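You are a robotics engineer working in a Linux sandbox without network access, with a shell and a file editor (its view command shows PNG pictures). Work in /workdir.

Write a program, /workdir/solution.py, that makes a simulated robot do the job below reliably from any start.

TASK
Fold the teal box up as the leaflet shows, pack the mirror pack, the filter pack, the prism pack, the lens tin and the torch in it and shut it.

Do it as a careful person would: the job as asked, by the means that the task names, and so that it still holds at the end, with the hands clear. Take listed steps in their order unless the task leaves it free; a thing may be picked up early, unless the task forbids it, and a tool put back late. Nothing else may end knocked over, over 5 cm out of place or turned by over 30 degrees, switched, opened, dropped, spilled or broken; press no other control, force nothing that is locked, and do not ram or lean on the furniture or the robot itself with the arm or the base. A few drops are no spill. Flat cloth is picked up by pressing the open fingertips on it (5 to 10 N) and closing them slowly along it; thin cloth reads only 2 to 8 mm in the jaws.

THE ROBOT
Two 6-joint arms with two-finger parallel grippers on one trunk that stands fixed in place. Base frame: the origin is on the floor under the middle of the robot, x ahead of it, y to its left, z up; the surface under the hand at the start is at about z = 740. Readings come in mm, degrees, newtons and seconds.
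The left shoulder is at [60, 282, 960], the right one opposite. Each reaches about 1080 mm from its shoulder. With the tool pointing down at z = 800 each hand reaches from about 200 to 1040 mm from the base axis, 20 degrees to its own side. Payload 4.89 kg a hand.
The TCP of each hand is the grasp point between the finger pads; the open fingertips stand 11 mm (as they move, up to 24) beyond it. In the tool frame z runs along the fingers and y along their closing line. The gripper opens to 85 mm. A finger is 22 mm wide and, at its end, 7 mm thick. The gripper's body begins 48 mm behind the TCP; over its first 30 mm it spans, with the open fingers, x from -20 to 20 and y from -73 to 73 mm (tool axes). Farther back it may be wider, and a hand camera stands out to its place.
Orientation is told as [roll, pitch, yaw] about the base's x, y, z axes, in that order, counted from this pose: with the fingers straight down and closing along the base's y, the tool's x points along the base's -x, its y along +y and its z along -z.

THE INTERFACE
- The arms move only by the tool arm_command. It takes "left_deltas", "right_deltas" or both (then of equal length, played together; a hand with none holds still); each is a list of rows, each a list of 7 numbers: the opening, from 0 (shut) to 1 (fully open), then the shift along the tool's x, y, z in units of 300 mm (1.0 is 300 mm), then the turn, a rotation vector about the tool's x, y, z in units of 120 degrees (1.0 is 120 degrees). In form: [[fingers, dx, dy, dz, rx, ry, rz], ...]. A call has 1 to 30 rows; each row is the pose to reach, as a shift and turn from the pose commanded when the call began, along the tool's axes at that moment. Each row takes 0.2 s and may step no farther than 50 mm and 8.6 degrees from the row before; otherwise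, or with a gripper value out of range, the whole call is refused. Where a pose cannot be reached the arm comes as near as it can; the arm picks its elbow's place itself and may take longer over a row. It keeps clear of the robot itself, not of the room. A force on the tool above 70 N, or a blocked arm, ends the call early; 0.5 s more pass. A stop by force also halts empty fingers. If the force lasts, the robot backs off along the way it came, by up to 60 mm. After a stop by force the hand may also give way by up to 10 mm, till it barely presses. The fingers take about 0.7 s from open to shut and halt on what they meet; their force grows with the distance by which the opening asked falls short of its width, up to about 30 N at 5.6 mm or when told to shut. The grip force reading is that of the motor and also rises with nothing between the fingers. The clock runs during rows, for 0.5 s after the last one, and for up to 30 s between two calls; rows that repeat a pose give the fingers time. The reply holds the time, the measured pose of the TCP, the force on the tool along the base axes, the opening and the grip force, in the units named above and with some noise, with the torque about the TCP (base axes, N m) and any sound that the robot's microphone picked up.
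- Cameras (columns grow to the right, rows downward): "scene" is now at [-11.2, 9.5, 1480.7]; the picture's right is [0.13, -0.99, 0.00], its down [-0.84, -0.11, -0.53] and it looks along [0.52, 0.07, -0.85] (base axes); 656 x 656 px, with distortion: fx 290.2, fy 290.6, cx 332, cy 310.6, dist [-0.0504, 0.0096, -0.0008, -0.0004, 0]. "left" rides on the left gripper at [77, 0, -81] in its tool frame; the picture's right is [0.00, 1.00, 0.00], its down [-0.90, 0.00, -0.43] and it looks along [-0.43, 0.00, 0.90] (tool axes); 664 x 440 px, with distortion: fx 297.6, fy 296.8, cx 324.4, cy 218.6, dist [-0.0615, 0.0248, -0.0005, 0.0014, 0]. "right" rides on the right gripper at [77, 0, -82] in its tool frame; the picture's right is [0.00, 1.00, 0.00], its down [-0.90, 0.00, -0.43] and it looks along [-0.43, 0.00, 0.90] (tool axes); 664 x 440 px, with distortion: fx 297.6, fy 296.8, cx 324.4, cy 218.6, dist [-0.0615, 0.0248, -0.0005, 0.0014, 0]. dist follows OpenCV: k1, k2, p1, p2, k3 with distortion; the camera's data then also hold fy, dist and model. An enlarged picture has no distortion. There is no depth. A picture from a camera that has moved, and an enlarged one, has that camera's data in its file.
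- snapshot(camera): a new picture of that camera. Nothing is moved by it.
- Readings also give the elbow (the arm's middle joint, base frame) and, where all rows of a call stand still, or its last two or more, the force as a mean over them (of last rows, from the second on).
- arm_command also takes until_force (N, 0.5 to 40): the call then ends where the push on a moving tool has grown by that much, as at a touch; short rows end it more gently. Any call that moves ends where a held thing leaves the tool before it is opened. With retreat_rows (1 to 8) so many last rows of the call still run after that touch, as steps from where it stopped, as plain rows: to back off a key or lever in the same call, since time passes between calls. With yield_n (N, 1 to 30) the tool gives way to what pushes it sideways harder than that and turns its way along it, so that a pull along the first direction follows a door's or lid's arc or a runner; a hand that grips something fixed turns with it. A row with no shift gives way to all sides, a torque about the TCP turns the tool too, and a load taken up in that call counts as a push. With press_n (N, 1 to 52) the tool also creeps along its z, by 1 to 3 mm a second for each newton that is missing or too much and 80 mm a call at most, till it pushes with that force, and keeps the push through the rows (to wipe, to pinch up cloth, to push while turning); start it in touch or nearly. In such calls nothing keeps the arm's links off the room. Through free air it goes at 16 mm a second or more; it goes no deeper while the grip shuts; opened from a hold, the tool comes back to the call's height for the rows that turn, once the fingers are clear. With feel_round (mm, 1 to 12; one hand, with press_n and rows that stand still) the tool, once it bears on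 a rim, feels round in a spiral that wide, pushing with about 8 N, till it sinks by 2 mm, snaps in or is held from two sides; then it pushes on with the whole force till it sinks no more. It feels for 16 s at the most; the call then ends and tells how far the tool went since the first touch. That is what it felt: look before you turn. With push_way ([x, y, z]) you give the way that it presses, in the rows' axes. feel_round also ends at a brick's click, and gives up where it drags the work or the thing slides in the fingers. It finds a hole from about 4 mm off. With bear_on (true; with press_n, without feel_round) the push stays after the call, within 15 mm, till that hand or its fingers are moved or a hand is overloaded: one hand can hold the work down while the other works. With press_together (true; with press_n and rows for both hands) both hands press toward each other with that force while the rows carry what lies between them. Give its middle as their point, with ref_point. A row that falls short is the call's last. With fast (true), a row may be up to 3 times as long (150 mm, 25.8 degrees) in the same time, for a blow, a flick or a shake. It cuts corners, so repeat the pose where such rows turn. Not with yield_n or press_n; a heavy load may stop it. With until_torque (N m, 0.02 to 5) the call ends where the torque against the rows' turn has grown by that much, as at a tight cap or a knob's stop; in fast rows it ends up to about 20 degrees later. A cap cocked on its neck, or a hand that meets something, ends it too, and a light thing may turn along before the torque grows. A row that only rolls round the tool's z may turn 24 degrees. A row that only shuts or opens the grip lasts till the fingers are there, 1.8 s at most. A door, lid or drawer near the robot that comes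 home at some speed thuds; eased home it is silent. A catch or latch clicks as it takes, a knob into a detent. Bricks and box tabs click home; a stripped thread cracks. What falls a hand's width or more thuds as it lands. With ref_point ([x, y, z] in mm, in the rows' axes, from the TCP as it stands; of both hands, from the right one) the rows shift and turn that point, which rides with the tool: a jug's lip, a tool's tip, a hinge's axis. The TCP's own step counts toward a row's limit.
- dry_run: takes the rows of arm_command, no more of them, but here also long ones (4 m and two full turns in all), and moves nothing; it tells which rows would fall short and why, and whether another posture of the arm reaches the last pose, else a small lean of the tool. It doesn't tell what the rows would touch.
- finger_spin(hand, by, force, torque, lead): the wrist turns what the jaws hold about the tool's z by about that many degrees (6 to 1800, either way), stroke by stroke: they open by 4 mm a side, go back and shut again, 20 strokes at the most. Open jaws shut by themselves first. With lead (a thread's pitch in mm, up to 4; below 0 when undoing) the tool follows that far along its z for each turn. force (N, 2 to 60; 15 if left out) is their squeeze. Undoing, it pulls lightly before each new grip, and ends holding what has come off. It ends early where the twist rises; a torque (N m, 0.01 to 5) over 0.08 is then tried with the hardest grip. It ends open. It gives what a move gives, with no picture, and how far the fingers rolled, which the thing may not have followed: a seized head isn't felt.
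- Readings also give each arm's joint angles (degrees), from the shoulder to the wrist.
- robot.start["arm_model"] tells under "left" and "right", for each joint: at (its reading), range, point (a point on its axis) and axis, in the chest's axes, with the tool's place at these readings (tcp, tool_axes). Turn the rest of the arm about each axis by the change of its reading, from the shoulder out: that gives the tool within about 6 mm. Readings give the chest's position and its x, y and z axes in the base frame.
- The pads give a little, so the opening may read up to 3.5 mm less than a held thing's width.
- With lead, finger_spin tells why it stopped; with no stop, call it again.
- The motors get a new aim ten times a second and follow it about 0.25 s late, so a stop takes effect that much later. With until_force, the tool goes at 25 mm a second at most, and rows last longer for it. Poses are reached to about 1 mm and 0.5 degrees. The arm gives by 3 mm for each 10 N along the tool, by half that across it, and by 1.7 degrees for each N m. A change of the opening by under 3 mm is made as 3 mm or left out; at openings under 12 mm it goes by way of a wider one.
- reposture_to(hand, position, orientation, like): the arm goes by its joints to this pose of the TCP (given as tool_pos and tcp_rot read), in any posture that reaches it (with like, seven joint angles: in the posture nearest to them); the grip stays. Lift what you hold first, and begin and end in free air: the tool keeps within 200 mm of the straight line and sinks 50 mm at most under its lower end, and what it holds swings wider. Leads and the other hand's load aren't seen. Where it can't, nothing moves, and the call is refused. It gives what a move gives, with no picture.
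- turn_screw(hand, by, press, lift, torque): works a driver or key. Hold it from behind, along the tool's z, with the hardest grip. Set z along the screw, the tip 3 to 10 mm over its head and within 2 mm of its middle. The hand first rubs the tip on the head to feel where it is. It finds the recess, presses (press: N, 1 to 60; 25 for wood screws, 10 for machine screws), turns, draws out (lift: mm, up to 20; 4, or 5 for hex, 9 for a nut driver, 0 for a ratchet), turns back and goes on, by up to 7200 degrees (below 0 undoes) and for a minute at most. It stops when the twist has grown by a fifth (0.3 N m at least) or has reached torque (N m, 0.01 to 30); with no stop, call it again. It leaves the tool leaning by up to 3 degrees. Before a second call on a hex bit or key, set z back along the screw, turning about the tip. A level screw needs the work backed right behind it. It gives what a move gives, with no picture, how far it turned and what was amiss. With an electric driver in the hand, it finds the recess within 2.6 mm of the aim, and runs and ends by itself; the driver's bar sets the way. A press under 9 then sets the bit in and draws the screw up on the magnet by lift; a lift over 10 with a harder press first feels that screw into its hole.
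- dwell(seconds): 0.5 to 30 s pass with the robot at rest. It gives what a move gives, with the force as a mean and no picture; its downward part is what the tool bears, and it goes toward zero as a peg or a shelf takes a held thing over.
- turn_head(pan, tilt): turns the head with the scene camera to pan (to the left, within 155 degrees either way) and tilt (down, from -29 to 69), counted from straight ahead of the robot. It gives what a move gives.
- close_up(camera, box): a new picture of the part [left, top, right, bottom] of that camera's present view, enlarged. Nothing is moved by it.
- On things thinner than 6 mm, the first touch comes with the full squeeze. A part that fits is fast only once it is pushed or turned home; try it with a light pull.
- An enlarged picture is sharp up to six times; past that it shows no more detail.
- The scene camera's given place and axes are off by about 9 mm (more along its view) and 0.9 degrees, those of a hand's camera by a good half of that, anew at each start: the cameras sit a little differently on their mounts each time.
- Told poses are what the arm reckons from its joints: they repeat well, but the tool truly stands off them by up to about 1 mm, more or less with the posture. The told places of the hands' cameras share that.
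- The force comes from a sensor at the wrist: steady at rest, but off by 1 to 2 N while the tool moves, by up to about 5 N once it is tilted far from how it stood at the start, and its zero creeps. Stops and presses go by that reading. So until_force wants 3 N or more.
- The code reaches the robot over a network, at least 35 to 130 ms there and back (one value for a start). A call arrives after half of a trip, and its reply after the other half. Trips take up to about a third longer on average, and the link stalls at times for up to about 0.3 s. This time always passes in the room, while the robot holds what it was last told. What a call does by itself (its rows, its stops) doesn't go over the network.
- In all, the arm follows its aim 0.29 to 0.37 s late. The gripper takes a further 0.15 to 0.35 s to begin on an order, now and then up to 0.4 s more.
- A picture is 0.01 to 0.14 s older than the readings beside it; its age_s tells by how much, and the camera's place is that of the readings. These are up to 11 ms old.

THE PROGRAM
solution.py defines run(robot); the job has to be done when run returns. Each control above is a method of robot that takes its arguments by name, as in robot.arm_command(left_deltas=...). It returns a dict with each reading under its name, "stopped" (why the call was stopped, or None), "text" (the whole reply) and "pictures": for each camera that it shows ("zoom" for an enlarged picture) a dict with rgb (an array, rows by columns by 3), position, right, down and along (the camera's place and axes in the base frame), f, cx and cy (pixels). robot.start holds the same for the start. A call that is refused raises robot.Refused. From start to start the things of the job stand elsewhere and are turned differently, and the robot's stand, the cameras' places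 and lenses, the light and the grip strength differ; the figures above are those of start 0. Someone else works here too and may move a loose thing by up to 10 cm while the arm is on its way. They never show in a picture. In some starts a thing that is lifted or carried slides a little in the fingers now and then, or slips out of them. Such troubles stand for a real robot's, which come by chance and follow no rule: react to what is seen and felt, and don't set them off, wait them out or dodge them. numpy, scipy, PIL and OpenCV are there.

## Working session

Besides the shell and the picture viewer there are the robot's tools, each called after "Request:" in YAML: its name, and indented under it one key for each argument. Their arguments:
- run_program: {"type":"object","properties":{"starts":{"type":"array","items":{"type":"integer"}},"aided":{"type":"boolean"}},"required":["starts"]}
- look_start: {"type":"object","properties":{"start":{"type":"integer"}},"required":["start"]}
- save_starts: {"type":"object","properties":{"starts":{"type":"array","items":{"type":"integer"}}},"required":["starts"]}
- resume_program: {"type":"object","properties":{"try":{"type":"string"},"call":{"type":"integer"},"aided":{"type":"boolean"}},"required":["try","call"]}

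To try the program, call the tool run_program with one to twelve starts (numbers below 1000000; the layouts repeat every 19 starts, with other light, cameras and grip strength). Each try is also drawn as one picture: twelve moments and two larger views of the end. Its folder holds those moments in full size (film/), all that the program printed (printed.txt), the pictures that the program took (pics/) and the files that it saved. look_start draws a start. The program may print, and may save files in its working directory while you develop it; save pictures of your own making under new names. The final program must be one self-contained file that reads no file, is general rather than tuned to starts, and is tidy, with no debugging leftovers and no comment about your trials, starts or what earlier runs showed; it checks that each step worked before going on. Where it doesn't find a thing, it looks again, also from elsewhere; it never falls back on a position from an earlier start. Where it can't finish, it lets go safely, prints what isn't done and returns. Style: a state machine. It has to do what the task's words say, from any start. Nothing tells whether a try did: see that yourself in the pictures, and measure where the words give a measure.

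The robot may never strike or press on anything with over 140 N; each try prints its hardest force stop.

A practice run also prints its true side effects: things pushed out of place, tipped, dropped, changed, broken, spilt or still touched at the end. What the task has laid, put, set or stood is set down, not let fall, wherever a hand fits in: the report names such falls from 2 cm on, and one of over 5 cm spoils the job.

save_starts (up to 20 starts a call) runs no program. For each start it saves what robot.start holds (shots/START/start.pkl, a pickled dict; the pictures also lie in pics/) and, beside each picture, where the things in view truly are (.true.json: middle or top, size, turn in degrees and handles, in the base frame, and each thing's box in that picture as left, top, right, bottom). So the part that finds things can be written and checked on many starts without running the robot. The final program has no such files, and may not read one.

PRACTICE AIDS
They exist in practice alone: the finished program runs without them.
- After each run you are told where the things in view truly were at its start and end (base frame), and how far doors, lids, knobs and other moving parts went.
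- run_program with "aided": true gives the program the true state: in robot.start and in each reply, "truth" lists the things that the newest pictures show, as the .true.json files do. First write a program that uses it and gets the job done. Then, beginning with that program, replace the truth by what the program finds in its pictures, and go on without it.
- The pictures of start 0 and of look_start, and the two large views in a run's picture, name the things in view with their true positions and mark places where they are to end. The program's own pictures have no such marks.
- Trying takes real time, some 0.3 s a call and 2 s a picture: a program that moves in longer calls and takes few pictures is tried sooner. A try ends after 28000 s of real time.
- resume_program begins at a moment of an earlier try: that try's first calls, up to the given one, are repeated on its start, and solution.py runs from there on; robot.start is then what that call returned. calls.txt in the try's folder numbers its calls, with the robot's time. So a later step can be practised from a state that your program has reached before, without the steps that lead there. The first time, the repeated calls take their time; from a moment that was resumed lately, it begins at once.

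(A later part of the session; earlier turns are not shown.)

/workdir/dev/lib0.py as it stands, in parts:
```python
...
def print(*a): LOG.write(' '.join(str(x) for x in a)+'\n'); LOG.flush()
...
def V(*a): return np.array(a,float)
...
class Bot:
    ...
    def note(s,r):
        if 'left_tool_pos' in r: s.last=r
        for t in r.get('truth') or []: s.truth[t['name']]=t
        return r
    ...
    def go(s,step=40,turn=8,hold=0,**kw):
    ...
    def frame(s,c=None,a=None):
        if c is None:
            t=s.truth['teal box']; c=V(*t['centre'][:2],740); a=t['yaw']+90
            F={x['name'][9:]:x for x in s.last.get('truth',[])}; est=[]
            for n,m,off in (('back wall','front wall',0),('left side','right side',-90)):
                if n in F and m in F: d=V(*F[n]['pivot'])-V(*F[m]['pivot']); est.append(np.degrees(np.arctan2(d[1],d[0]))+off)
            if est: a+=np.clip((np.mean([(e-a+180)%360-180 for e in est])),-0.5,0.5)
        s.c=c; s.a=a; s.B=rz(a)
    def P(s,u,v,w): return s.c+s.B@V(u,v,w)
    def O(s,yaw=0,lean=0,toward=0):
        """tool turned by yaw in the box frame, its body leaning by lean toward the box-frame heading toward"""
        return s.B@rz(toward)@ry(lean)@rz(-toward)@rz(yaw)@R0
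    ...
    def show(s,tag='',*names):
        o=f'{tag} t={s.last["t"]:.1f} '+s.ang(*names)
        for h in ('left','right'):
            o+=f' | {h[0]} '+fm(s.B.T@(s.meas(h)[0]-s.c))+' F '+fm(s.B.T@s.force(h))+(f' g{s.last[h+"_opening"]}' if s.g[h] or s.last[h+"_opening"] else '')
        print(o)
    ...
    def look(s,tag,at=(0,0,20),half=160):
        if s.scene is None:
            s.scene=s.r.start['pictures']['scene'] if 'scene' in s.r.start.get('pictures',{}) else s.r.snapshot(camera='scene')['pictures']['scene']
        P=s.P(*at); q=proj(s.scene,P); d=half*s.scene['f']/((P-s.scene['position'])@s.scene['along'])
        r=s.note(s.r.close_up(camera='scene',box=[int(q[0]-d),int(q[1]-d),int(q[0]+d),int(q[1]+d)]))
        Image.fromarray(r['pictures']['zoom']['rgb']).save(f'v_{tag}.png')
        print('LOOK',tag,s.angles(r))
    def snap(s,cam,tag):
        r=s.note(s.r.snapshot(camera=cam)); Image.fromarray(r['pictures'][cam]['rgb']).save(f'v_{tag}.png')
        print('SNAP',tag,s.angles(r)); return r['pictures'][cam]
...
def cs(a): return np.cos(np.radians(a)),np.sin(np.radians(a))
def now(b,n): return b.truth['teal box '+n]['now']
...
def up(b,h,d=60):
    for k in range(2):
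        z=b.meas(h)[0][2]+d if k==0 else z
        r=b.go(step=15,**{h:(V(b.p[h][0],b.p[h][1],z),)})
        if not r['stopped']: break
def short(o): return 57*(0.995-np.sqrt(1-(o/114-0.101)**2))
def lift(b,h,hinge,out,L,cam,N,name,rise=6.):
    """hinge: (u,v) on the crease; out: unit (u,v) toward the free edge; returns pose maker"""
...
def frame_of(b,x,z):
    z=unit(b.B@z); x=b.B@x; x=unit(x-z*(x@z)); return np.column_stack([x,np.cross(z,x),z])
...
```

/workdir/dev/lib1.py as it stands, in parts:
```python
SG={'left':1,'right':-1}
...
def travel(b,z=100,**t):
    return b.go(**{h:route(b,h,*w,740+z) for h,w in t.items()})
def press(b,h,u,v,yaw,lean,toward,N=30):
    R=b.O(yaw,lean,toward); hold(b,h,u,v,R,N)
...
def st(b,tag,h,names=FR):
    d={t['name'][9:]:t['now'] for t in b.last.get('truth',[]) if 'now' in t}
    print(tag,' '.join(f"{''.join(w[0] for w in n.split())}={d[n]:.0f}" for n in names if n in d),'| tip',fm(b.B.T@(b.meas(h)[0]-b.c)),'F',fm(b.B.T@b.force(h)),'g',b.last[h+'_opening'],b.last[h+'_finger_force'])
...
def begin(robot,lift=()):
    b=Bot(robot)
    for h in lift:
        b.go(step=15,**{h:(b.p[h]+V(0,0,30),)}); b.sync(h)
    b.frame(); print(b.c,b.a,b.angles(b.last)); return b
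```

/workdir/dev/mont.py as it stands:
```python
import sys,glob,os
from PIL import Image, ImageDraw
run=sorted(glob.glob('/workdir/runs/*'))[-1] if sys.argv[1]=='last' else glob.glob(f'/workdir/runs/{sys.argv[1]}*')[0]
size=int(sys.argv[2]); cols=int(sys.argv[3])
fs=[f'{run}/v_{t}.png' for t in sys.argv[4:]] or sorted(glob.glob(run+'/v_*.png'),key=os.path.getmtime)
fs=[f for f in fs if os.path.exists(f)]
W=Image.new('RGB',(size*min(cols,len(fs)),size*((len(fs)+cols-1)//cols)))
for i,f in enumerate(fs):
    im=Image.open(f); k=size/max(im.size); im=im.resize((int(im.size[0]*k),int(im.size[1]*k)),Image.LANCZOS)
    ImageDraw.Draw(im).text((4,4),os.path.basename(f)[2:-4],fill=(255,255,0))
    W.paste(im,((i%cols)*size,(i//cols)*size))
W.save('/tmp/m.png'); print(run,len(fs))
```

View /tmp/m.png

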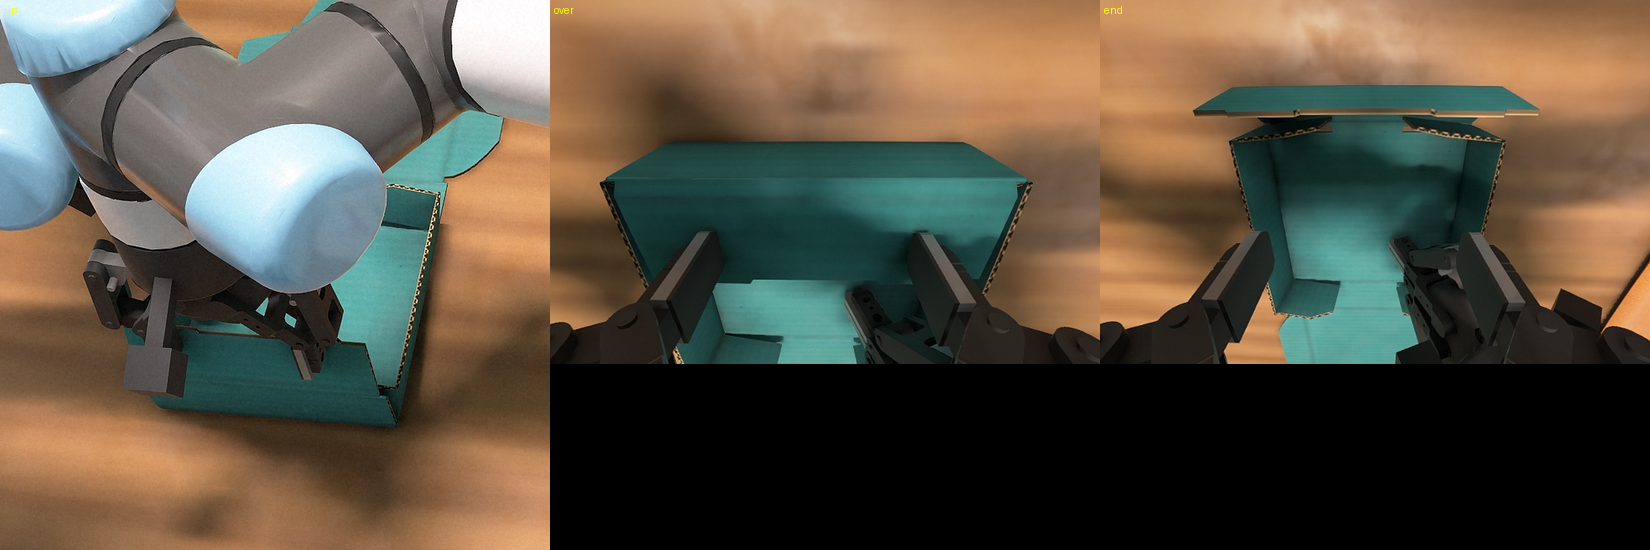

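```bash
cd /workdir; cat >> dev/lib1.py <<'E'
def jaw(b,up_,w,o,v=-10):
    """inner pad face at u=up_, tips at height w, opening o"""
    return (b.P(up_-o/2,v,w-short(o)),b.O(90),o/85)
E
cat > dev/e9.py <<'E'
def run(robot):
    b=begin(robot,['right','left']); h='right'
    travel(b,z=125,left=(b.P(35,30,60),b.O(-90,25,70),0),right=jaw(b,-150,120,60))
    press(b,'left',35,30,-90,25,70)
    b.go(right=jaw(b,-150,80,60))
    for u,w,o in ((-100,82,60),(-63,71,55),(-55,55,50),(-54.5,42.4,44),(-59.6,32.5,35),(-67.8,25,25),(-75.4,21.5,17.5),(-80,20,13),(-83.5,20,9)):
        b.go(step=5,hold=2,right=jaw(b,u,w,o)); st(b,f'{u},{w},{o}',h)
        if o in (35,9): b.snap('right',f'o{o}')
    b.go(hold=2,right=(None,None,0)); st(b,'shut',h)
    b.go(hold=2,right=(None,None,0.4)); st(b,'open',h)
    up(b,'right',70); st(b,'free','right')
    b.snap('right','end')
E
cat dev/lib0.py dev/lib1.py dev/e9.py > solution.py
```

```text
(no output)
```

Request:
resume_program:
  try: "019_start0"
  call: 89
  aided: true

```text
start 0: the program ran to its end; ended at 308 s after 23 calls; force stops 0; side effects: kit box is still touched; picture: runs/020_start0/film.png
truly, at the start (base frame, mm): teal box middle [476.0, 216.0, 741.0], turned -80.0 degrees; mirror pack middle [486.0, -93.0, 753.0], turned -90.0 degrees; teal box inside top [478.0, 216.0, 743.0], turned -80.0 degrees; filter pack middle [486.0, -183.0, 752.0], turned -90.0 degrees; prism pack middle [401.0, -93.0, 755.0], turned -90.0 degrees; lens tin middle [401.0, -183.0, 753.0], turned -90.0 degrees; torch middle [316.0, -137.0, 753.0], turned -90.0 degrees; blue cloth middle [611.0, -359.0, 766.0], its own corners [[733.0, -355.0, 745.0], [625.0, -395.0, 745.0], [490.0, -385.0, 764.0], [623.0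, -365.0, 792.0]], 20% lying open; cream goods tray middle [401.0, -138.0, 746.0], turned -90.0 degrees; grey tray middle [635.0, -385.0, 752.0], turned 180.0 degrees; teal box lid middle [699.0, 254.0, 741.0], turned to 0.0 degrees (shut 90.0, open 0.0); teal box left lid wing middle [686.0, 353.0, 741.0], turned to 0.0 degrees (shut 90.0, open 0.0); teal box back wall middle [590.0, 235.0, 741.0], turned to -0.0 degrees (shut 90.0, open 0.0); teal box left back ear middle [571.0, 344.0, 741.0], turned to 0.0 degrees (shut 90.0, open 0.0); teal box right lid wing middle [719.0, 155.0, 741.0], turned to 0.0 degrees (shut 90.0, open 0.0); teal box lid flap middle [804.0, 271.0, 741.0], turned to 0.0 degrees (shut 90.0, open 0.0)
truly, at the end (base frame, mm): teal box middle [517.0, 291.0, 741.0], turned -90.0 degrees; mirror pack middle [486.0, -93.0, 753.0], turned -90.0 degrees; teal box inside top [518.0, 291.0, 743.0], turned -90.0 degrees; teal box left back ear middle [607.0, 351.0, 767.0], turned to 85.3 degrees (shut 90.0, open 0.0); teal box inner wall middle [417.0, 291.0, 800.0], turned to 38.2 degrees (shut 90.0, open 0.0); teal box left side middle [517.0, 378.0, 766.0], turned to 87.3 degrees (shut 90.0, open 0.0); teal box wall top middle [397.0, 291.0, 783.0], turned to 53.9 degrees (shut 90.0, open 0.0); teal box back wall middle [633.0, 290.0, 741.0], turned to 0.0 degrees (shut 90.0, open 0.0); teal box front wall middle [410.0, 291.0, 761.0], turned to 52.3 degrees (shut 90.0, open 0.0); teal box right front ear middle [425.0, 232.0, 767.0], turned to 84.5 degrees (shut 90.0, open 0.0); teal box right back ear middle [606.0, 229.0, 767.0], turned to 87.3 degrees (shut 90.0, open 0.0); teal box left front ear middle [426.0, 350.0, 767.0], turned to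 85.3 degrees (shut 90.0, open 0.0); teal box right side middle [516.0, 203.0, 766.0], turned to 86.2 degrees (shut 90.0, open 0.0); teal box lid middle [743.0, 290.0, 742.0], turned to -0.0 degrees (shut 90.0, open 0.0); teal box left lid wing middle [747.0, 391.0, 742.0], turned to 0.0 degrees (shut 90.0, open 0.0); teal box right lid wing middle [746.0, 189.0, 742.0], turned to 0.1 degrees (shut 90.0, open 0.0)
truly, parts that move: teal box lid turns from 90 (shut) to 0 (open) degrees: 0 at the start, -0.1 to 0 on the way, -0 at the end; teal box left lid wing turns from 90 (shut) to 0 (open) degrees: 0 at the start, 0 to 0 on the way, 0 at the end; teal box back wall turns from 90 (shut) to 0 (open) degrees: -0 at the start, -0 to 0.2 on the way, 0 at the end; teal box left back ear turns from 90 (shut) to 0 (open) degrees: 0 at the start, -13 to 143.6 on the way, 85.3 at the end; teal box right lid wing turns from 90 (shut) to 0 (open) degrees: 0 at the start, 0 to 0.1 on the way, 0.1 at the end; teal box lid flap turns from 90 (shut) to 0 (open) degrees: 0 at the start, 0 to 0 on the way, 0 at the end; teal box right side turns from 90 (shut) to 0 (open) degrees: 83.5 at the start, 81.3 to 90 on the way, 86.2 at the end; teal box right back ear turns from 90 (shut) to 0 (open) degrees: 87.5 at the start, 87.3 to 87.5 on the way, 87.3 at the end
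```

```bash
cd /workdir; cut -c1-200 $(ls -d runs/* | tail -1)/log.txt; python3 dev/mont.py last 550 3; tail -24 $(ls -d runs/* | tail -1)/calls.txt | tr '\n' ';'
```

```text
  SHORT left 11.6 
[517. 291. 740.] 0.15654428751032867 back wall 0, front wall 87, inner wall 20, left back ear 85, left front ear 89, left side 84, lid -0, right back ear 87, right front ear 89, right side 84, wall to
hold t=281.4  | l 35.7,29.3,6.6 F -0.5,-1.1,27.9 | r -179.4,-9.8,114.3 F 0.6,-0.6,-0.7 g60.1
-100,82,60 fw=68 wt=35 iw=17 lfe=86 rfe=85 ls=83 rs=83 | tip -129.7,-10.3,76.1 F -0.7,-0.6,-0.6 g 60.1 0.0
-63,71,55 fw=91 wt=41 iw=20 lfe=95 rfe=95 ls=83 rs=82 | tip -90.3,-9.6,66.8 F -1.0,0.4,0.4 g 54.9 0.1
-55,55,50 fw=91 wt=56 iw=28 lfe=98 rfe=98 ls=83 rs=83 | tip -79.6,-9.6,53.0 F -0.5,-1.0,2.4 g 50.1 0.5
-54.5,42.4,44 fw=91 wt=61 iw=45 lfe=96 rfe=96 ls=85 rs=85 | tip -75.1,-9.4,41.7 F 0.7,0.8,4.7 g 45.2 0.8
-59.6,32.5,35 fw=90 wt=80 iw=44 lfe=92 rfe=92 ls=88 rs=88 | tip -75.2,-9.9,32.7 F 0.4,-0.3,3.2 g 35.6 0.5
SNAP o35 back wall 0, front wall 90, inner wall 44, left back ear 85, left front ear 92, left lid wing 0, left side 88, lid -0, right front ear 92, right side 88, wall top 80 | box [518.0, 291.0, 741.
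  STOP stopped in row 4 (right hand): the held thing left the tool; the commanded pose is now the measured one
-67.8,25,25 fw=89 wt=95 iw=49 lfe=90 rfe=90 ls=90 rs=90 | tip -79.2,-9.4,25.8 F -0.1,-0.1,-0.1 g 26.4 3.3
-75.4,21.5,17.5 fw=89 wt=97 iw=62 lfe=90 rfe=90 ls=90 rs=90 | tip -82.9,-9.6,23.9 F 2.6,-0.7,5.3 g 18.9 4.0
-80,20,13 fw=89 wt=94 iw=66 lfe=90 rfe=90 ls=90 rs=90 | tip -83.6,-9.7,24.4 F 6.5,-0.2,6.2 g 18.5 18.7
-83.5,20,9 fw=89 wt=93 iw=67 lfe=90 rfe=90 ls=90 rs=90 | tip -84.4,-9.2,24.0 F 6.8,0.9,6.3 g 17.9 30.4
SNAP o9 back wall 0, front wall 89, inner wall 67, left back ear 85, left front ear 90, left lid wing 0, left side 90, lid -0, right front ear 90, right side 90, wall top 93 | box [517.0, 291.0, 741.0
shut fw=89 wt=92 iw=68 lfe=90 rfe=90 ls=90 rs=90 | tip -84.8,-9.2,24.0 F 6.2,-0.9,6.6 g 17.9 29.4
open fw=88 wt=87 iw=56 lfe=90 rfe=90 ls=90 rs=90 | tip -84.8,-9.0,25.4 F 2.0,-0.2,2.1 g 34.8 0.5
free fw=52 wt=54 iw=38 lfe=85 rfe=84 ls=87 rs=86 | tip -87.7,-10.0,95.6 F 0.5,0.1,-1.0 g 34.5 0.1
SNAP end back wall 0, front wall 52, inner wall 38, left back ear 85, left front ear 85, left side 87, lid -0, right back ear 87, right front ear 84, right side 86, wall top 54 | box [517.0, 291.0, 74
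/workdir/runs/020_start0 3
89 268.5 s dwell;90 270.5 s arm_command;91 271.6 s arm_command;92 275.7 s arm_command;93 277.0 s arm_command;94 279.0 s arm_command;95 280.3 s arm_command;96 281.4 s arm_command;97 282.3 s arm_command;98 285.6 s arm_command;99 288.6 s arm_command;100 290.5 s arm_command;101 292.2 s arm_command;102 293.7 s arm_command;103 293.8 s snapshot;104 296.1 s arm_command;105 298.2 s arm_command;106 300.4 s arm_command;107 301.7 s arm_command;108 301.8 s snapshot;109 303.4 s arm_command;110 305.5 s arm_command;111 307.4 s arm_command;112 307.5 s snapshot;
```

View /tmp/m.png

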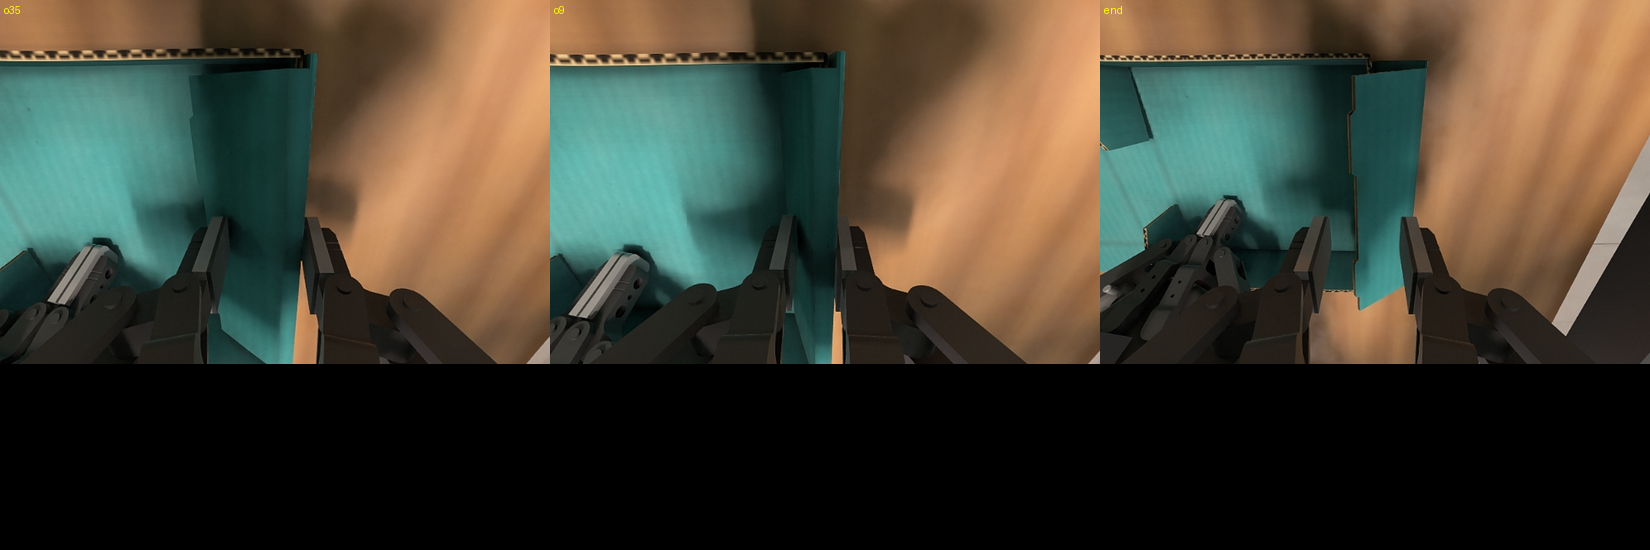

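```bash
cd /workdir
cat > dev/e9.py <<'E'
def run(robot):
    b=begin(robot); h='right'
    for u,w,o in ((-61,20,32),(-65,13,28),(-70,10,23),(-75,10,18),(-80,10,13),(-83.5,10,9)):
        b.go(step=5,hold=2,right=jaw(b,u,w,o)); st(b,f'{u},{w},{o}',h)
    b.go(hold=2,right=(None,None,0)); st(b,'shut',h)
    for k in range(4):
        b.go(step=2,hold=2,right=(b.p[h]+V(0,0,3),)); st(b,'up',h); b.show('')
    b.snap('right','shut')
    b.go(hold=2,right=(None,None,0.4)); st(b,'open',h)
    up(b,'right',70); st(b,'free','right')
    b.snap('right','end')
E
cat dev/lib0.py dev/lib1.py dev/e9.py > solution.py
```

```text
(no output)
```

Request:
resume_program:
  try: "020_start0"
  call: 103
  aided: true

```text
start 0: the program ran to its end; ended at 324 s after 15 calls; force stops 0; side effects: kit box is still touched; picture: runs/021_start0/film.png
truly, at the start (base frame, mm): teal box middle [476.0, 216.0, 741.0], turned -80.0 degrees; mirror pack middle [486.0, -93.0, 753.0], turned -90.0 degrees; teal box inside top [478.0, 216.0, 743.0], turned -80.0 degrees; filter pack middle [486.0, -183.0, 752.0], turned -90.0 degrees; prism pack middle [401.0, -93.0, 755.0], turned -90.0 degrees; lens tin middle [401.0, -183.0, 753.0], turned -90.0 degrees; torch middle [316.0, -137.0, 753.0], turned -90.0 degrees; blue cloth middle [611.0, -359.0, 766.0], its own corners [[733.0, -355.0, 745.0], [625.0, -395.0, 745.0], [490.0, -385.0, 764.0], [623.0, -365.0, 792.0]], 20% lying open; cream goods tray middle [401.0, -138.0, 746.0], turned -90.0 degrees; grey tray middle [635.0, -385.0, 752.0], turned 180.0 degrees; teal box lid middle [699.0, 254.0, 741.0], turned to 0.0 degrees (shut 90.0, open 0.0); teal box left lid wing middle [686.0, 353.0, 741.0],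 turned to 0.0 degrees (shut 90.0, open 0.0); teal box back wall middle [590.0, 235.0, 741.0], turned to -0.0 degrees (shut 90.0, open 0.0); teal box left back ear middle [571.0, 344.0, 741.0], turned to 0.0 degrees (shut 90.0, open 0.0); teal box right lid wing middle [719.0, 155.0, 741.0], turned to 0.0 degrees (shut 90.0, open 0.0); teal box lid flap middle [804.0, 271.0, 741.0], turned to 0.0 degrees (shut 90.0, open 0.0)
truly, at the end (base frame, mm): teal box middle [518.0, 291.0, 741.0], turned -90.0 degrees; mirror pack middle [486.0, -93.0, 753.0], turned -90.0 degrees; teal box inside top [520.0, 291.0, 743.0], turned -90.0 degrees; teal box left back ear middle [608.0, 351.0, 766.0], turned to 85.2 degrees (shut 90.0, open 0.0); teal box left side middle [518.0, 377.0, 766.0], turned to 89.4 degrees (shut 90.0, open 0.0); teal box wall top middle [430.0, 290.0, 790.0], turned to 74.8 degrees (shut 90.0, open 0.0); teal box inner wall middle [433.0, 290.0, 768.0], turned to 104.0 degrees (shut 90.0, open 0.0); teal box front wall middle [426.0, 290.0, 766.0], turned to 89.6 degrees (shut 90.0, open 0.0); teal box back wall middle [634.0, 291.0, 742.0], turned to 0.0 degrees (shut 90.0, open 0.0); teal box right front ear middle [430.0, 232.0, 766.0], turned to 89.6 degrees (shut 90.0, open 0.0); teal box left front ear middle [429.0, 348.0, 766.0], turned to 89.6 degrees (shut 90.0, open 0.0); teal box right back ear middle [608.0, 231.0, 766.0], turned to 87.1 degrees (shut 90.0, open 0.0); teal box right side middle [518.0, 203.0, 766.0], turned to 88.6 degrees (shut 90.0, open 0.0); teal box lid middle [744.0, 291.0, 742.0], turned to -0.0 degrees (shut 90.0, open 0.0); teal box left lid wing middle [747.0, 392.0, 742.0], turned to 0.3 degrees (shut 90.0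, open 0.0); teal box right lid wing middle [748.0, 191.0, 742.0], turned to 0.1 degrees (shut 90.0, open 0.0)
truly, parts that move: teal box lid turns from 90 (shut) to 0 (open) degrees: 0 at the start, -0.1 to 0 on the way, -0 at the end; teal box left lid wing turns from 90 (shut) to 0 (open) degrees: 0 at the start, 0 to 0.3 on the way, 0.3 at the end; teal box back wall turns from 90 (shut) to 0 (open) degrees: -0 at the start, -0 to 2.6 on the way, 0 at the end; teal box left back ear turns from 90 (shut) to 0 (open) degrees: 0 at the start, 0 to 85.4 on the way, 85.2 at the end; teal box right lid wing turns from 90 (shut) to 0 (open) degrees: 0 at the start, 0 to 0.1 on the way, 0.1 at the end; teal box lid flap turns from 90 (shut) to 0 (open) degrees: 0 at the start, 0 to 0 on the way, 0 at the end; teal box inner wall turns from 90 (shut) to 0 (open) degrees: 31.6 at the start, 15.7 to 108.9 on the way, 104 at the end; teal box wall top turns from 90 (shut) to 0 (open) degrees: 57.1 at the start, 30.9 to 97 on the way, 74.8 at the end
```

```bash
cd /workdir; cut -c1-200 $(ls -d runs/* | tail -1)/log.txt; python3 dev/mont.py last 550 3; tail -18 $(ls -d runs/* | tail -1)/calls.txt | tr '\n' ';'
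```

```text
[518. 291. 740.] 0.1655928942076912 back wall 0, front wall 90, inner wall 44, left back ear 85, left front ear 92, left lid wing 0, left side 88, lid -0, lid flap -0, right back ear 87, right front e
-61,20,32 fw=89 wt=97 iw=44 lfe=90 rfe=90 ls=90 rs=90 | tip -77.3,-9.6,19.4 F 1.6,-0.5,3.1 g 32.8 0.6
  STOP stopped in row 4 (right hand): the held thing left the tool; the commanded pose is now the measured one
-65,13,28 fw=89 wt=97 iw=54 lfe=90 rfe=90 ls=90 rs=90 | tip -78.5,-10.0,12.7 F 0.1,0.2,1.2 g 28.9 2.3
  STOP stopped in row 3 (right hand): the held thing left the tool; the commanded pose is now the measured one
-70,10,23 fw=89 wt=95 iw=65 lfe=90 rfe=90 ls=90 rs=90 | tip -81.2,-9.8,10.3 F 0.1,-0.9,-0.2 g 23.7 9.8
-75,10,18 fw=89 wt=86 iw=78 lfe=90 rfe=90 ls=90 rs=89 | tip -83.4,-10.0,10.8 F 2.1,-0.7,2.2 g 21.2 11.7
-80,10,13 fw=89 wt=73 iw=99 lfe=90 rfe=90 ls=90 rs=89 | tip -86.4,-10.0,11.4 F 1.0,-1.7,5.0 g 15.2 6.1
-83.5,10,9 fw=90 wt=71 iw=109 lfe=90 rfe=90 ls=90 rs=89 | tip -88.0,-9.9,11.4 F 1.0,-0.4,2.4 g 9.2 9.2
shut fw=90 wt=72 iw=108 lfe=90 rfe=90 ls=90 rs=89 | tip -88.0,-9.9,11.4 F 0.7,-0.7,2.0 g 9.2 9.3
up fw=90 wt=72 iw=108 lfe=90 rfe=90 ls=90 rs=89 | tip -87.8,-10.0,13.4 F 1.0,-0.1,-2.4 g 9.2 9.0
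 t=314.0  | l 35.3,29.7,7.7 F 0.3,0.9,1.8 | r -87.8,-10.0,13.4 F 1.0,-0.1,-2.4 g9.2
up fw=90 wt=72 iw=108 lfe=90 rfe=90 ls=90 rs=89 | tip -87.6,-10.4,16.1 F 1.7,0.7,-4.4 g 9.6 9.5
 t=315.5  | l 34.8,29.8,8.6 F -0.6,0.4,3.5 | r -87.6,-10.4,16.1 F 1.7,0.7,-4.4 g9.6
up fw=90 wt=72 iw=108 lfe=90 rfe=90 ls=90 rs=89 | tip -87.9,-10.6,18.4 F 2.7,1.0,-6.5 g 9.6 29.4
 t=317.6  | l 34.8,29.5,9.1 F -2.0,-0.3,5.9 | r -87.9,-10.6,18.4 F 2.7,1.0,-6.5 g9.6
up fw=90 wt=72 iw=108 lfe=90 rfe=90 ls=90 rs=89 | tip -87.8,-11.1,20.2 F 3.6,2.1,-8.6 g 9.6 29.3
 t=319.2  | l 34.5,29.2,9.8 F -2.5,-1.1,7.7 | r -87.8,-11.1,20.2 F 3.6,2.1,-8.6 g9.6
SNAP shut back wall 3, front wall 90, inner wall 108, left back ear 85, left front ear 90, left lid wing 0, left side 90, lid 0, lid flap 0, right back ear 87, right front ear 90, right lid wing 0, ri
open fw=90 wt=74 iw=104 lfe=90 rfe=90 ls=90 rs=89 | tip -87.6,-10.5,18.5 F 0.4,-0.2,-0.8 g 34.1 0.1
free fw=90 wt=75 iw=104 lfe=90 rfe=90 ls=89 rs=89 | tip -88.3,-10.7,89.6 F 0.7,-0.4,-1.5 g 34.5 0.1
SNAP end back wall 0, front wall 90, inner wall 104, left back ear 85, left front ear 90, left lid wing 0, left side 89, lid -0, lid flap 0, right back ear 87, right front ear 90, right lid wing 0, ri
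/workdir/runs/021_start0 2
101 292.2 s arm_command;102 293.7 s arm_command;103 293.8 s snapshot;104 295.6 s arm_command;105 297.3 s arm_command;106 299.6 s arm_command;107 301.6 s arm_command;108 303.5 s arm_command;109 305.5 s arm_command;110 311.6 s arm_command;111 314.0 s arm_command;112 315.5 s arm_command;113 317.6 s arm_command;114 319.2 s arm_command;115 319.3 s snapshot;116 322.5 s arm_command;117 324.2 s arm_command;118 324.3 s snapshot;
```

```bash
cd /workdir; cat > dev/e9.py <<'E'
def run(robot):
    b=begin(robot); h='right'
    b.go(left=(b.p['left']+V(0,0,100),),right=(b.P(-88,0,62),b.O(90),0),hold=2)
    for w in (52,50,48,46,44,42,40,38):
        r=b.go(step=3,hold=2,right=(b.P(-88,0,w),)); st(b,f'w{w}',h)
    print(r['text'])
    b.note(robot.dwell(seconds=5)); st(b,'held',h)
    up(b,'right',40); st(b,'free','right')
    b.note(robot.dwell(seconds=10)); st(b,'later',h)
    travel(b,z=150,left=(b.P(60,200,150),b.O(-90),0),right=(b.P(0,-250,150),b.O(90),0))
    b.look('end',(-60,0,20),110)
    travel(b,z=100,left=(b.P(-30,0,70),b.O(180,25,0),1)); b.snap('left','in')
E
cat dev/lib0.py dev/lib1.py dev/e9.py > solution.py
```

```text
(no output)
```

Request:
resume_program:
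  try: "021_start0"
  call: 118
  aided: true

```text
start 0: the program ran to its end; ended at 368 s after 18 calls; force stops 0; side effects: none; picture: runs/022_start0/film.png
truly, at the start (base frame, mm): teal box middle [476.0, 216.0, 741.0], turned -80.0 degrees; mirror pack middle [486.0, -93.0, 753.0], turned -90.0 degrees; teal box inside top [478.0, 216.0, 743.0], turned -80.0 degrees; filter pack middle [486.0, -183.0, 752.0], turned -90.0 degrees; prism pack middle [401.0, -93.0, 755.0], turned -90.0 degrees; lens tin middle [401.0, -183.0, 753.0], turned -90.0 degrees; torch middle [316.0, -137.0, 753.0], turned -90.0 degrees; blue cloth middle [611.0, -359.0, 766.0], its own corners [[733.0, -355.0, 745.0], [625.0, -395.0, 745.0], [490.0, -385.0, 764.0], [623.0, -365.0, 792.0]], 20% lying open; cream goods tray middle [401.0, -138.0, 746.0], turned -90.0 degrees; grey tray middle [635.0, -385.0, 752.0], turned 180.0 degrees; teal box lid middle [699.0, 254.0, 741.0], turned to 0.0 degrees (shut 90.0, open 0.0); teal box left lid wing middle [686.0, 353.0, 741.0], turned to 0.0 degrees (shut 90.0, open 0.0); teal box back wall middle [590.0, 235.0, 741.0], turned to -0.0 degrees (shut 90.0, open 0.0); teal box left back ear middle [571.0, 344.0, 741.0], turned to 0.0 degrees (shut 90.0, open 0.0); teal box right lid wing middle [719.0, 155.0, 741.0], turned to 0.0 degrees (shut 90.0, open 0.0); teal box lid flap middle [804.0, 271.0, 741.0], turned to 0.0 degrees (shut 90.0, open 0.0)
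truly, at the end (base frame, mm): teal box middle [518.0, 291.0, 742.0], turned -90.0 degrees; mirror pack middle [486.0, -93.0, 753.0], turned -90.0 degrees; teal box inside top [520.0, 291.0, 743.0], turned -90.0 degrees; filter pack middle [486.0, -183.0, 752.0], turned -90.0 degrees; prism pack middle [401.0, -93.0, 755.0], turned -90.0 degrees; lens tin middle [401.0, -183.0, 753.0], turned -90.0 degrees; torch middle [316.0, -137.0, 753.0], turned -90.0 degrees; teal box wall top middle [429.0, 290.0, 790.0], turned to 89.0 degrees (shut 90.0, open 0.0); teal box inner wall middle [433.0, 290.0, 766.0], turned to 90.1 degrees (shut 90.0, open 0.0); teal box front wall middle [426.0, 290.0, 766.0], turned to 89.4 degrees (shut 90.0, open 0.0); teal box left side middle [518.0, 377.0, 766.0], turned to 89.4 degrees (shut 90.0, open 0.0); teal box left front ear middle [429.0, 348.0, 766.0], turned to 89.6 degrees (shut 90.0, open 0.0); teal box right side middle [518.0, 204.0, 766.0], turned to 89.2 degrees (shut 90.0, open 0.0); teal box right front ear middle [430.0, 233.0, 766.0], turned to 89.6 degrees (shut 90.0, open 0.0); teal box left back ear middle [608.0, 351.0, 766.0], turned to 85.1 degrees (shut 90.0, open 0.0); teal box right back ear middle [608.0, 231.0, 766.0], turned to 87.1 degrees (shut 90.0, open 0.0)
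truly, parts that move: teal box lid turns from 90 (shut) to 0 (open) degrees: 0 at the start, -0.1 to 0.1 on the way, 0.1 at the end; teal box left lid wing turns from 90 (shut) to 0 (open) degrees: 0 at the start, 0 to 0.3 on the way, 0.2 at the end; teal box back wall turns from 90 (shut) to 0 (open) degrees: -0 at the start, -0.1 to 2.6 on the way, -0.1 at the end; teal box left back ear turns from 90 (shut) to 0 (open) degrees: 0 at the start, 0 to 85.4 on the way, 85.1 at the end; teal box right lid wing turns from 90 (shut) to 0 (open) degrees: 0 at the start, 0 to 0.1 on the way, 0.1 at the end; teal box lid flap turns from 90 (shut) to 0 (open) degrees: 0 at the start, 0 to 0 on the way, 0 at the end; teal box wall top turns from 90 (shut) to 0 (open) degrees: 79.5 at the start, 71.2 to 97 on the way, 89 at the end; teal box inner wall turns from 90 (shut) to 0 (open) degrees: 44.3 at the start, 44.3 to 108.9 on the way, 90.1 at the end
```

```bash
cd /workdir; cut -c1-200 $(ls -d runs/* | tail -1)/log.txt; python3 dev/mont.py last 660 3; tail -8 $(ls -d runs/* | tail -1)/calls.txt | tr '\n' ';'
```

```text
[518. 291. 740.] 0.15569352013741877 back wall 0, front wall 90, inner wall 104, left back ear 85, left lid wing 0, left side 89, lid -0, lid flap 0, right back ear 87, right front ear 90, right lid w
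w52 fw=90 wt=77 iw=102 rfe=90 ls=89 rs=89 | tip -87.5,0.7,52.0 F 0.4,-0.5,1.8 g 0.0 22.8
  TEXT heard: click, click
w50 fw=90 wt=81 iw=98 rfe=90 ls=89 rs=89 | tip -87.2,0.7,51.3 F 0.3,-1.4,5.6 g 0.0 22.3
w48 fw=90 wt=81 iw=98 rfe=90 ls=89 rs=89 | tip -87.2,0.8,51.2 F -0.3,-2.3,8.3 g 0.0 19.9
w46 fw=90 wt=81 iw=98 rfe=90 ls=89 rs=89 | tip -86.8,0.8,51.1 F -0.7,-3.0,11.9 g 0.0 20.0
w44 fw=90 wt=82 iw=97 rfe=91 ls=89 rs=89 | tip -86.4,0.7,50.9 F 0.5,-3.5,15.6 g 0.0 20.3
w42 fw=90 wt=84 iw=95 rfe=91 ls=89 rs=89 | tip -86.3,0.7,50.6 F -0.2,-4.4,18.7 g 0.0 20.0
w40 fw=90 wt=87 iw=92 rfe=91 ls=89 rs=89 | tip -85.9,1.0,50.4 F -0.5,-5.1,23.1 g 0.0 19.9
w38 fw=90 wt=89 iw=90 rfe=91 ls=89 rs=89 | tip -85.9,1.0,50.3 F -1.0,-5.8,25.1 g 0.0 20.1
t: 338.1
left_tool_pos: [555.5, 329.9, 869.4]
left_tcp_rot: [-8.6, -23.3, -88.0]
left_wrist_force: [0.4, 1.2, -1.9]
left_mean force: [0.44, 1.2, -1.69]
left_moment: [-0.24, 0.14, -0.03]
left_opening: 0.0
left_finger_force: 24.4
left_joint angles: [-15.4, 16.0, 0.0, 114.5, 115.9, 69.8, -107.8]
left_elbow: [175.0, 444.0, 1368.9]
right_tool_pos: [431.9, 291.7, 814.3]
right_tcp_rot: [-0.4, -0.1, 89.7]
right_wrist_force: [-1.0, -5.8, 25.1]
right_mean force: [-1.03, -5.9, 25.16]
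right_moment: [-0.06, 0.06, 0.0]
right_opening: 0.0
right_finger_force: 20.1
right_joint angles: [52.9, 52.2, 0.0, 62.8, 115.2, 90.2, -36.9]
right_elbow: [257.0, -148.2, 1221.0]
right joints allow a turn about the tool's z of: [210.0, -130.0]
chest position: [-0.1, -0.4, 960.0]
chest axes: [[1.0, 0.0, 0.0004], [0.0, 1.0, 0.0004], [-0.0004, -0.0004, 1.0]]
head pan, tilt: [7.2, 58.2]
held fw=90 wt=89 iw=90 rfe=90 ls=89 rs=89 | tip -85.8,1.2,50.2 F -0.8,-5.0,25.3 g 0.0 20.1
free fw=89 wt=89 iw=90 rfe=90 ls=89 rs=89 | tip -87.4,0.0,89.1 F 0.4,-0.3,-1.6 g 0.0 22.4
later fw=89 wt=89 iw=90 rfe=90 ls=89 rs=89 | tip -87.4,0.0,88.8 F 0.2,-0.3,-1.3 g 0.0 23.2
LOOK end back wall -0, left back ear 85, left lid wing 0, left side 89, right back ear 87, right front ear 90, right side 89, wall top 89 | box [518.0, 291.0, 742.0] -90.0 tilt 0
  SHORT left 30.7 left hand out of reach, approached as far as the arm can: row 15 (row 15: joint 6 at its end (1 is at the shoulder); short by 4.0 mm and 4.0 degrees)
  TEXT left hand out of reach, approached as far as the arm can: row 15 (row 15: joint 6 at its end (1 is at the shoulder); short by 4.0 mm and 4.0 degrees)
SNAP in front wall 89, inner wall 90, left back ear 85, left front ear 90, left side 89, right back ear 87, right front ear 90, right side 89, wall top 89 | box [518.0, 291.0, 742.0] -90.0 tilt 0
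/workdir/runs/022_start0 2
129 345.2 s arm_command;130 355.8 s dwell;131 358.8 s arm_command;132 358.9 s snapshot;133 359.0 s close_up;134 364.0 s arm_command;135 367.7 s arm_command;136 367.8 s snapshot;
```

View /tmp/m.png

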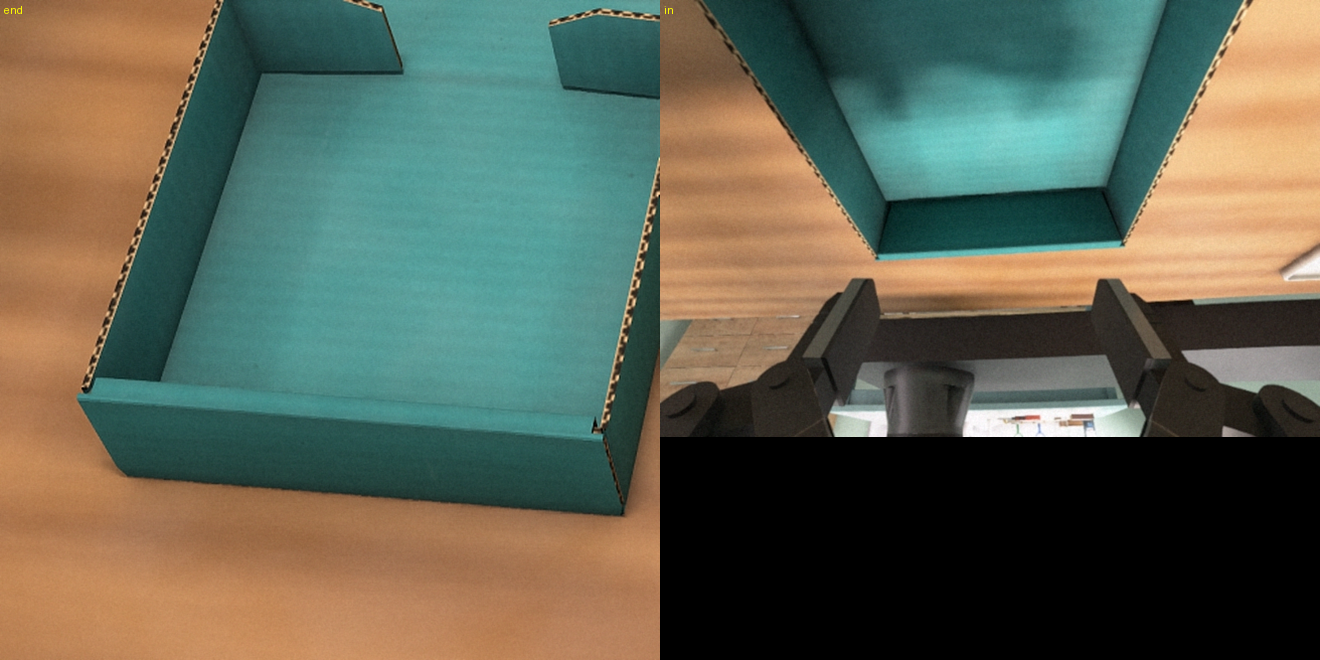

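```bash
cd /workdir
cat >> dev/lib1.py <<'E'
LD=('back wall','lid','lid flap','left lid wing','right lid wing','left back ear','right back ear','left side','right side')
def backwall(b,h,lam=40):
    L=260.5
    pose,p=lift(b,h,(91.5,0),(1,0),L,-1,8,'back wall')
    def arc(a): c,s=cs(a); return pose((L-p)*c+1.4*s,(L-p)*s-7-min(a,40)/4)
    for A in ((4,6,9,12,15,20),(25,30,35,40,50,60),(70,80,90)):
        b.go(step=12,hold=1,**{h:[arc(a) for a in A]}); st(b,f'arc{A[-1]}',h,LD)
    def top(a): c,s=cs(a); return pose(-195*s+1.4*c,49.5+195*c+1.4*s)
    b.go(step=15,hold=1,**{h:[top(a) for a in range(0,lam+1,10)]}); st(b,'top',h,LD)
    b.note(b.r.dwell(seconds=10)); b.look('lidtop',(50,0,100),250)
    b.go(step=25,**{h:[top(a) for a in range(lam,-1,-10)]+[pose(60,250),pose(100,250),pose(120,300)]}); st(b,'free',h,LD)
def lidframe(be,la):
    c,s=cs(be); H=V(91.5+48.1*c,0,1.4+48.1*s); c,s=cs(be+la); return H,V(c,0,s),V(-s,0,c)
def wingpose(b,sg,be,la,th,g,back=0,ga=30):
    H,l,m=lidframe(be,la); c,s=cs(th); d=V(0,sg*c,0)+m*s; c,s=cs(ga); a=l*c+d*s
    return (b.P(*(H+l*140+V(0,82*sg,0)+d*24+a*back)),frame_of(b,d,-a),g)
def wing(b,h,top,wait=10):
    sg=SG[h]; be,la=now(b,'back wall'),now(b,'lid')
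    travel(b,z=300,**{h:wingpose(b,sg,be,la,0,0.8,70)}); b.go(step=20,**{h:wingpose(b,sg,be,la,0,0.8)}); st(b,'near',h,LD)
    b.go(hold=1,**{h:(None,None,0)}); st(b,'pinch',h,LD)
    for A in ((20,40,60),(80,100),(115,top)):
        b.go(hold=1,**{h:[wingpose(b,sg,be,la,t,0) for t in A]}); st(b,f'roll{A[-1]}',h,LD)
    b.note(b.r.dwell(seconds=wait)); b.look(h+'wing',(100,0,150),250)
    b.go(**{h:[wingpose(b,sg,be,la,t,0) for t in (110,90,0.6*top)]}); b.go(hold=1,**{h:(None,None,0.35)})
    b.go(**{h:wingpose(b,sg,be,la,0.6*top,0.35,80)}); st(b,'free',h,LD)
E
cat > dev/e9.py <<'E'
def run(robot):
    b=begin(robot)
    travel(b,left=(b.P(370,0,100),b.O(0),1),right=(b.P(-55,-30,100),b.O(90,25,-120),0))
    press(b,'right',-55,-30,90,25,-120)
    backwall(b,'left'); b.look('rest',(100,0,150),250)
    wing(b,'left',130)
    travel(b,z=120,right=(b.P(-20,-200,200),b.O(90),0.8),left=(b.P(-20,160,200),b.O(-90),0))
    travel(b,z=120,left=(b.P(-55,30,100),b.O(-90,25,120),0)); b.frame()
    press(b,'left',-55,30,-90,25,120)
    wing(b,'right',130)
    travel(b,z=120,right=(b.P(-20,-250,200),b.O(90),0.8),left=(b.P(-20,200,200),b.O(-90),0))
    b.look('end',(100,0,100),250)
E
cat dev/lib0.py dev/lib1.py dev/e9.py > solution.py
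```

```text
(no output)
```

Request:
resume_program:
  try: "022_start0"
  call: 133
  aided: true

```text
start 0: the program ran to its end; ended at 488 s after 52 calls; force stops 1, the hardest at 92 N; side effects: none; picture: runs/023_start0/film.png
truly, at the start (base frame, mm): teal box middle [476.0, 216.0, 741.0], turned -80.0 degrees; mirror pack middle [486.0, -93.0, 753.0], turned -90.0 degrees; teal box inside top [478.0, 216.0, 743.0], turned -80.0 degrees; filter pack middle [486.0, -183.0, 752.0], turned -90.0 degrees; prism pack middle [401.0, -93.0, 755.0], turned -90.0 degrees; lens tin middle [401.0, -183.0, 753.0], turned -90.0 degrees; torch middle [316.0, -137.0, 753.0], turned -90.0 degrees; blue cloth middle [611.0, -359.0, 766.0], its own corners [[733.0, -355.0, 745.0], [625.0, -395.0, 745.0], [490.0, -385.0, 764.0], [623.0, -365.0, 792.0]], 20% lying open; cream goods tray middle [401.0, -138.0, 746.0], turned -90.0 degrees; grey tray middle [635.0, -385.0, 752.0], turned 180.0 degrees; teal box lid middle [699.0, 254.0, 741.0], turned to 0.0 degrees (shut 90.0, open 0.0); teal box left lid wing middle [686.0, 353.0, 741.0], turned to 0.0 degrees (shut 90.0, open 0.0); teal box back wall middle [590.0, 235.0, 741.0], turned to -0.0 degrees (shut 90.0, open 0.0); teal box left back ear middle [571.0, 344.0, 741.0], turned to 0.0 degrees (shut 90.0, open 0.0); teal box right lid wing middle [719.0, 155.0, 741.0], turned to 0.0 degrees (shut 90.0, open 0.0); teal box lid flap middle [804.0, 271.0, 741.0], turned to 0.0 degrees (shut 90.0, open 0.0)
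truly, at the end (base frame, mm): teal box middle [517.0, 323.0, 742.0], turned -91.0 degrees; mirror pack middle [486.0, -93.0, 753.0], turned -90.0 degrees; teal box inside top [519.0, 323.0, 744.0], turned -91.0 degrees; filter pack middle [486.0, -183.0, 752.0], turned -90.0 degrees; prism pack middle [401.0, -93.0, 755.0], turned -90.0 degrees; lens tin middle [401.0, -183.0, 753.0], turned -90.0 degrees; torch middle [316.0, -137.0, 753.0], turned -90.0 degrees; cream goods tray middle [401.0, -138.0, 746.0], turned -90.0 degrees; teal box left side middle [518.0, 410.0, 766.0], turned to 89.8 degrees (shut 90.0, open 0.0); teal box left back ear middle [608.0, 382.0, 767.0], turned to 85.0 degrees (shut 90.0, open 0.0); teal box wall top middle [428.0, 324.0, 789.0], turned to 94.9 degrees (shut 90.0, open 0.0); teal box inner wall middle [432.0, 324.0, 765.0], turned to 84.2 degrees (shut 90.0, open 0.0); teal box front wall middle [425.0, 324.0, 766.0], turned to 89.4 degrees (shut 90.0, open 0.0); teal box back wall middle [633.0, 322.0, 742.0], turned to -1.6 degrees (shut 90.0, open 0.0); teal box right back ear middle [606.0, 263.0, 766.0], turned to 86.9 degrees (shut 90.0, open 0.0); teal box right side middle [516.0, 237.0, 766.0], turned to 91.5 degrees (shut 90.0, open 0.0)
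truly, parts that move: teal box lid turns from 90 (shut) to 0 (open) degrees: 0 at the start, 0 to 52.7 on the way, 16.1 at the end; teal box left lid wing turns from 90 (shut) to 0 (open) degrees: 0 at the start, 0 to 0.3 on the way, 0.2 at the end; teal box back wall turns from 90 (shut) to 0 (open) degrees: -0 at the start, -2.2 to 14.2 on the way, -1.6 at the end; teal box left back ear turns from 90 (shut) to 0 (open) degrees: 0 at the start, 0 to 85.2 on the way, 85 at the end; teal box right lid wing turns from 90 (shut) to 0 (open) degrees: 0 at the start, 0 to 0.1 on the way, 0.1 at the end; teal box lid flap turns from 90 (shut) to 0 (open) degrees: 0 at the start, 0 to 1.2 on the way, 1.1 at the end; teal box left side turns from 90 (shut) to 0 (open) degrees: 89.4 at the start, 89.3 to 89.8 on the way, 89.8 at the end; teal box wall top turns from 90 (shut) to 0 (open) degrees: 74.8 at the start, 74.8 to 95.2 on the way, 94.9 at the end
```

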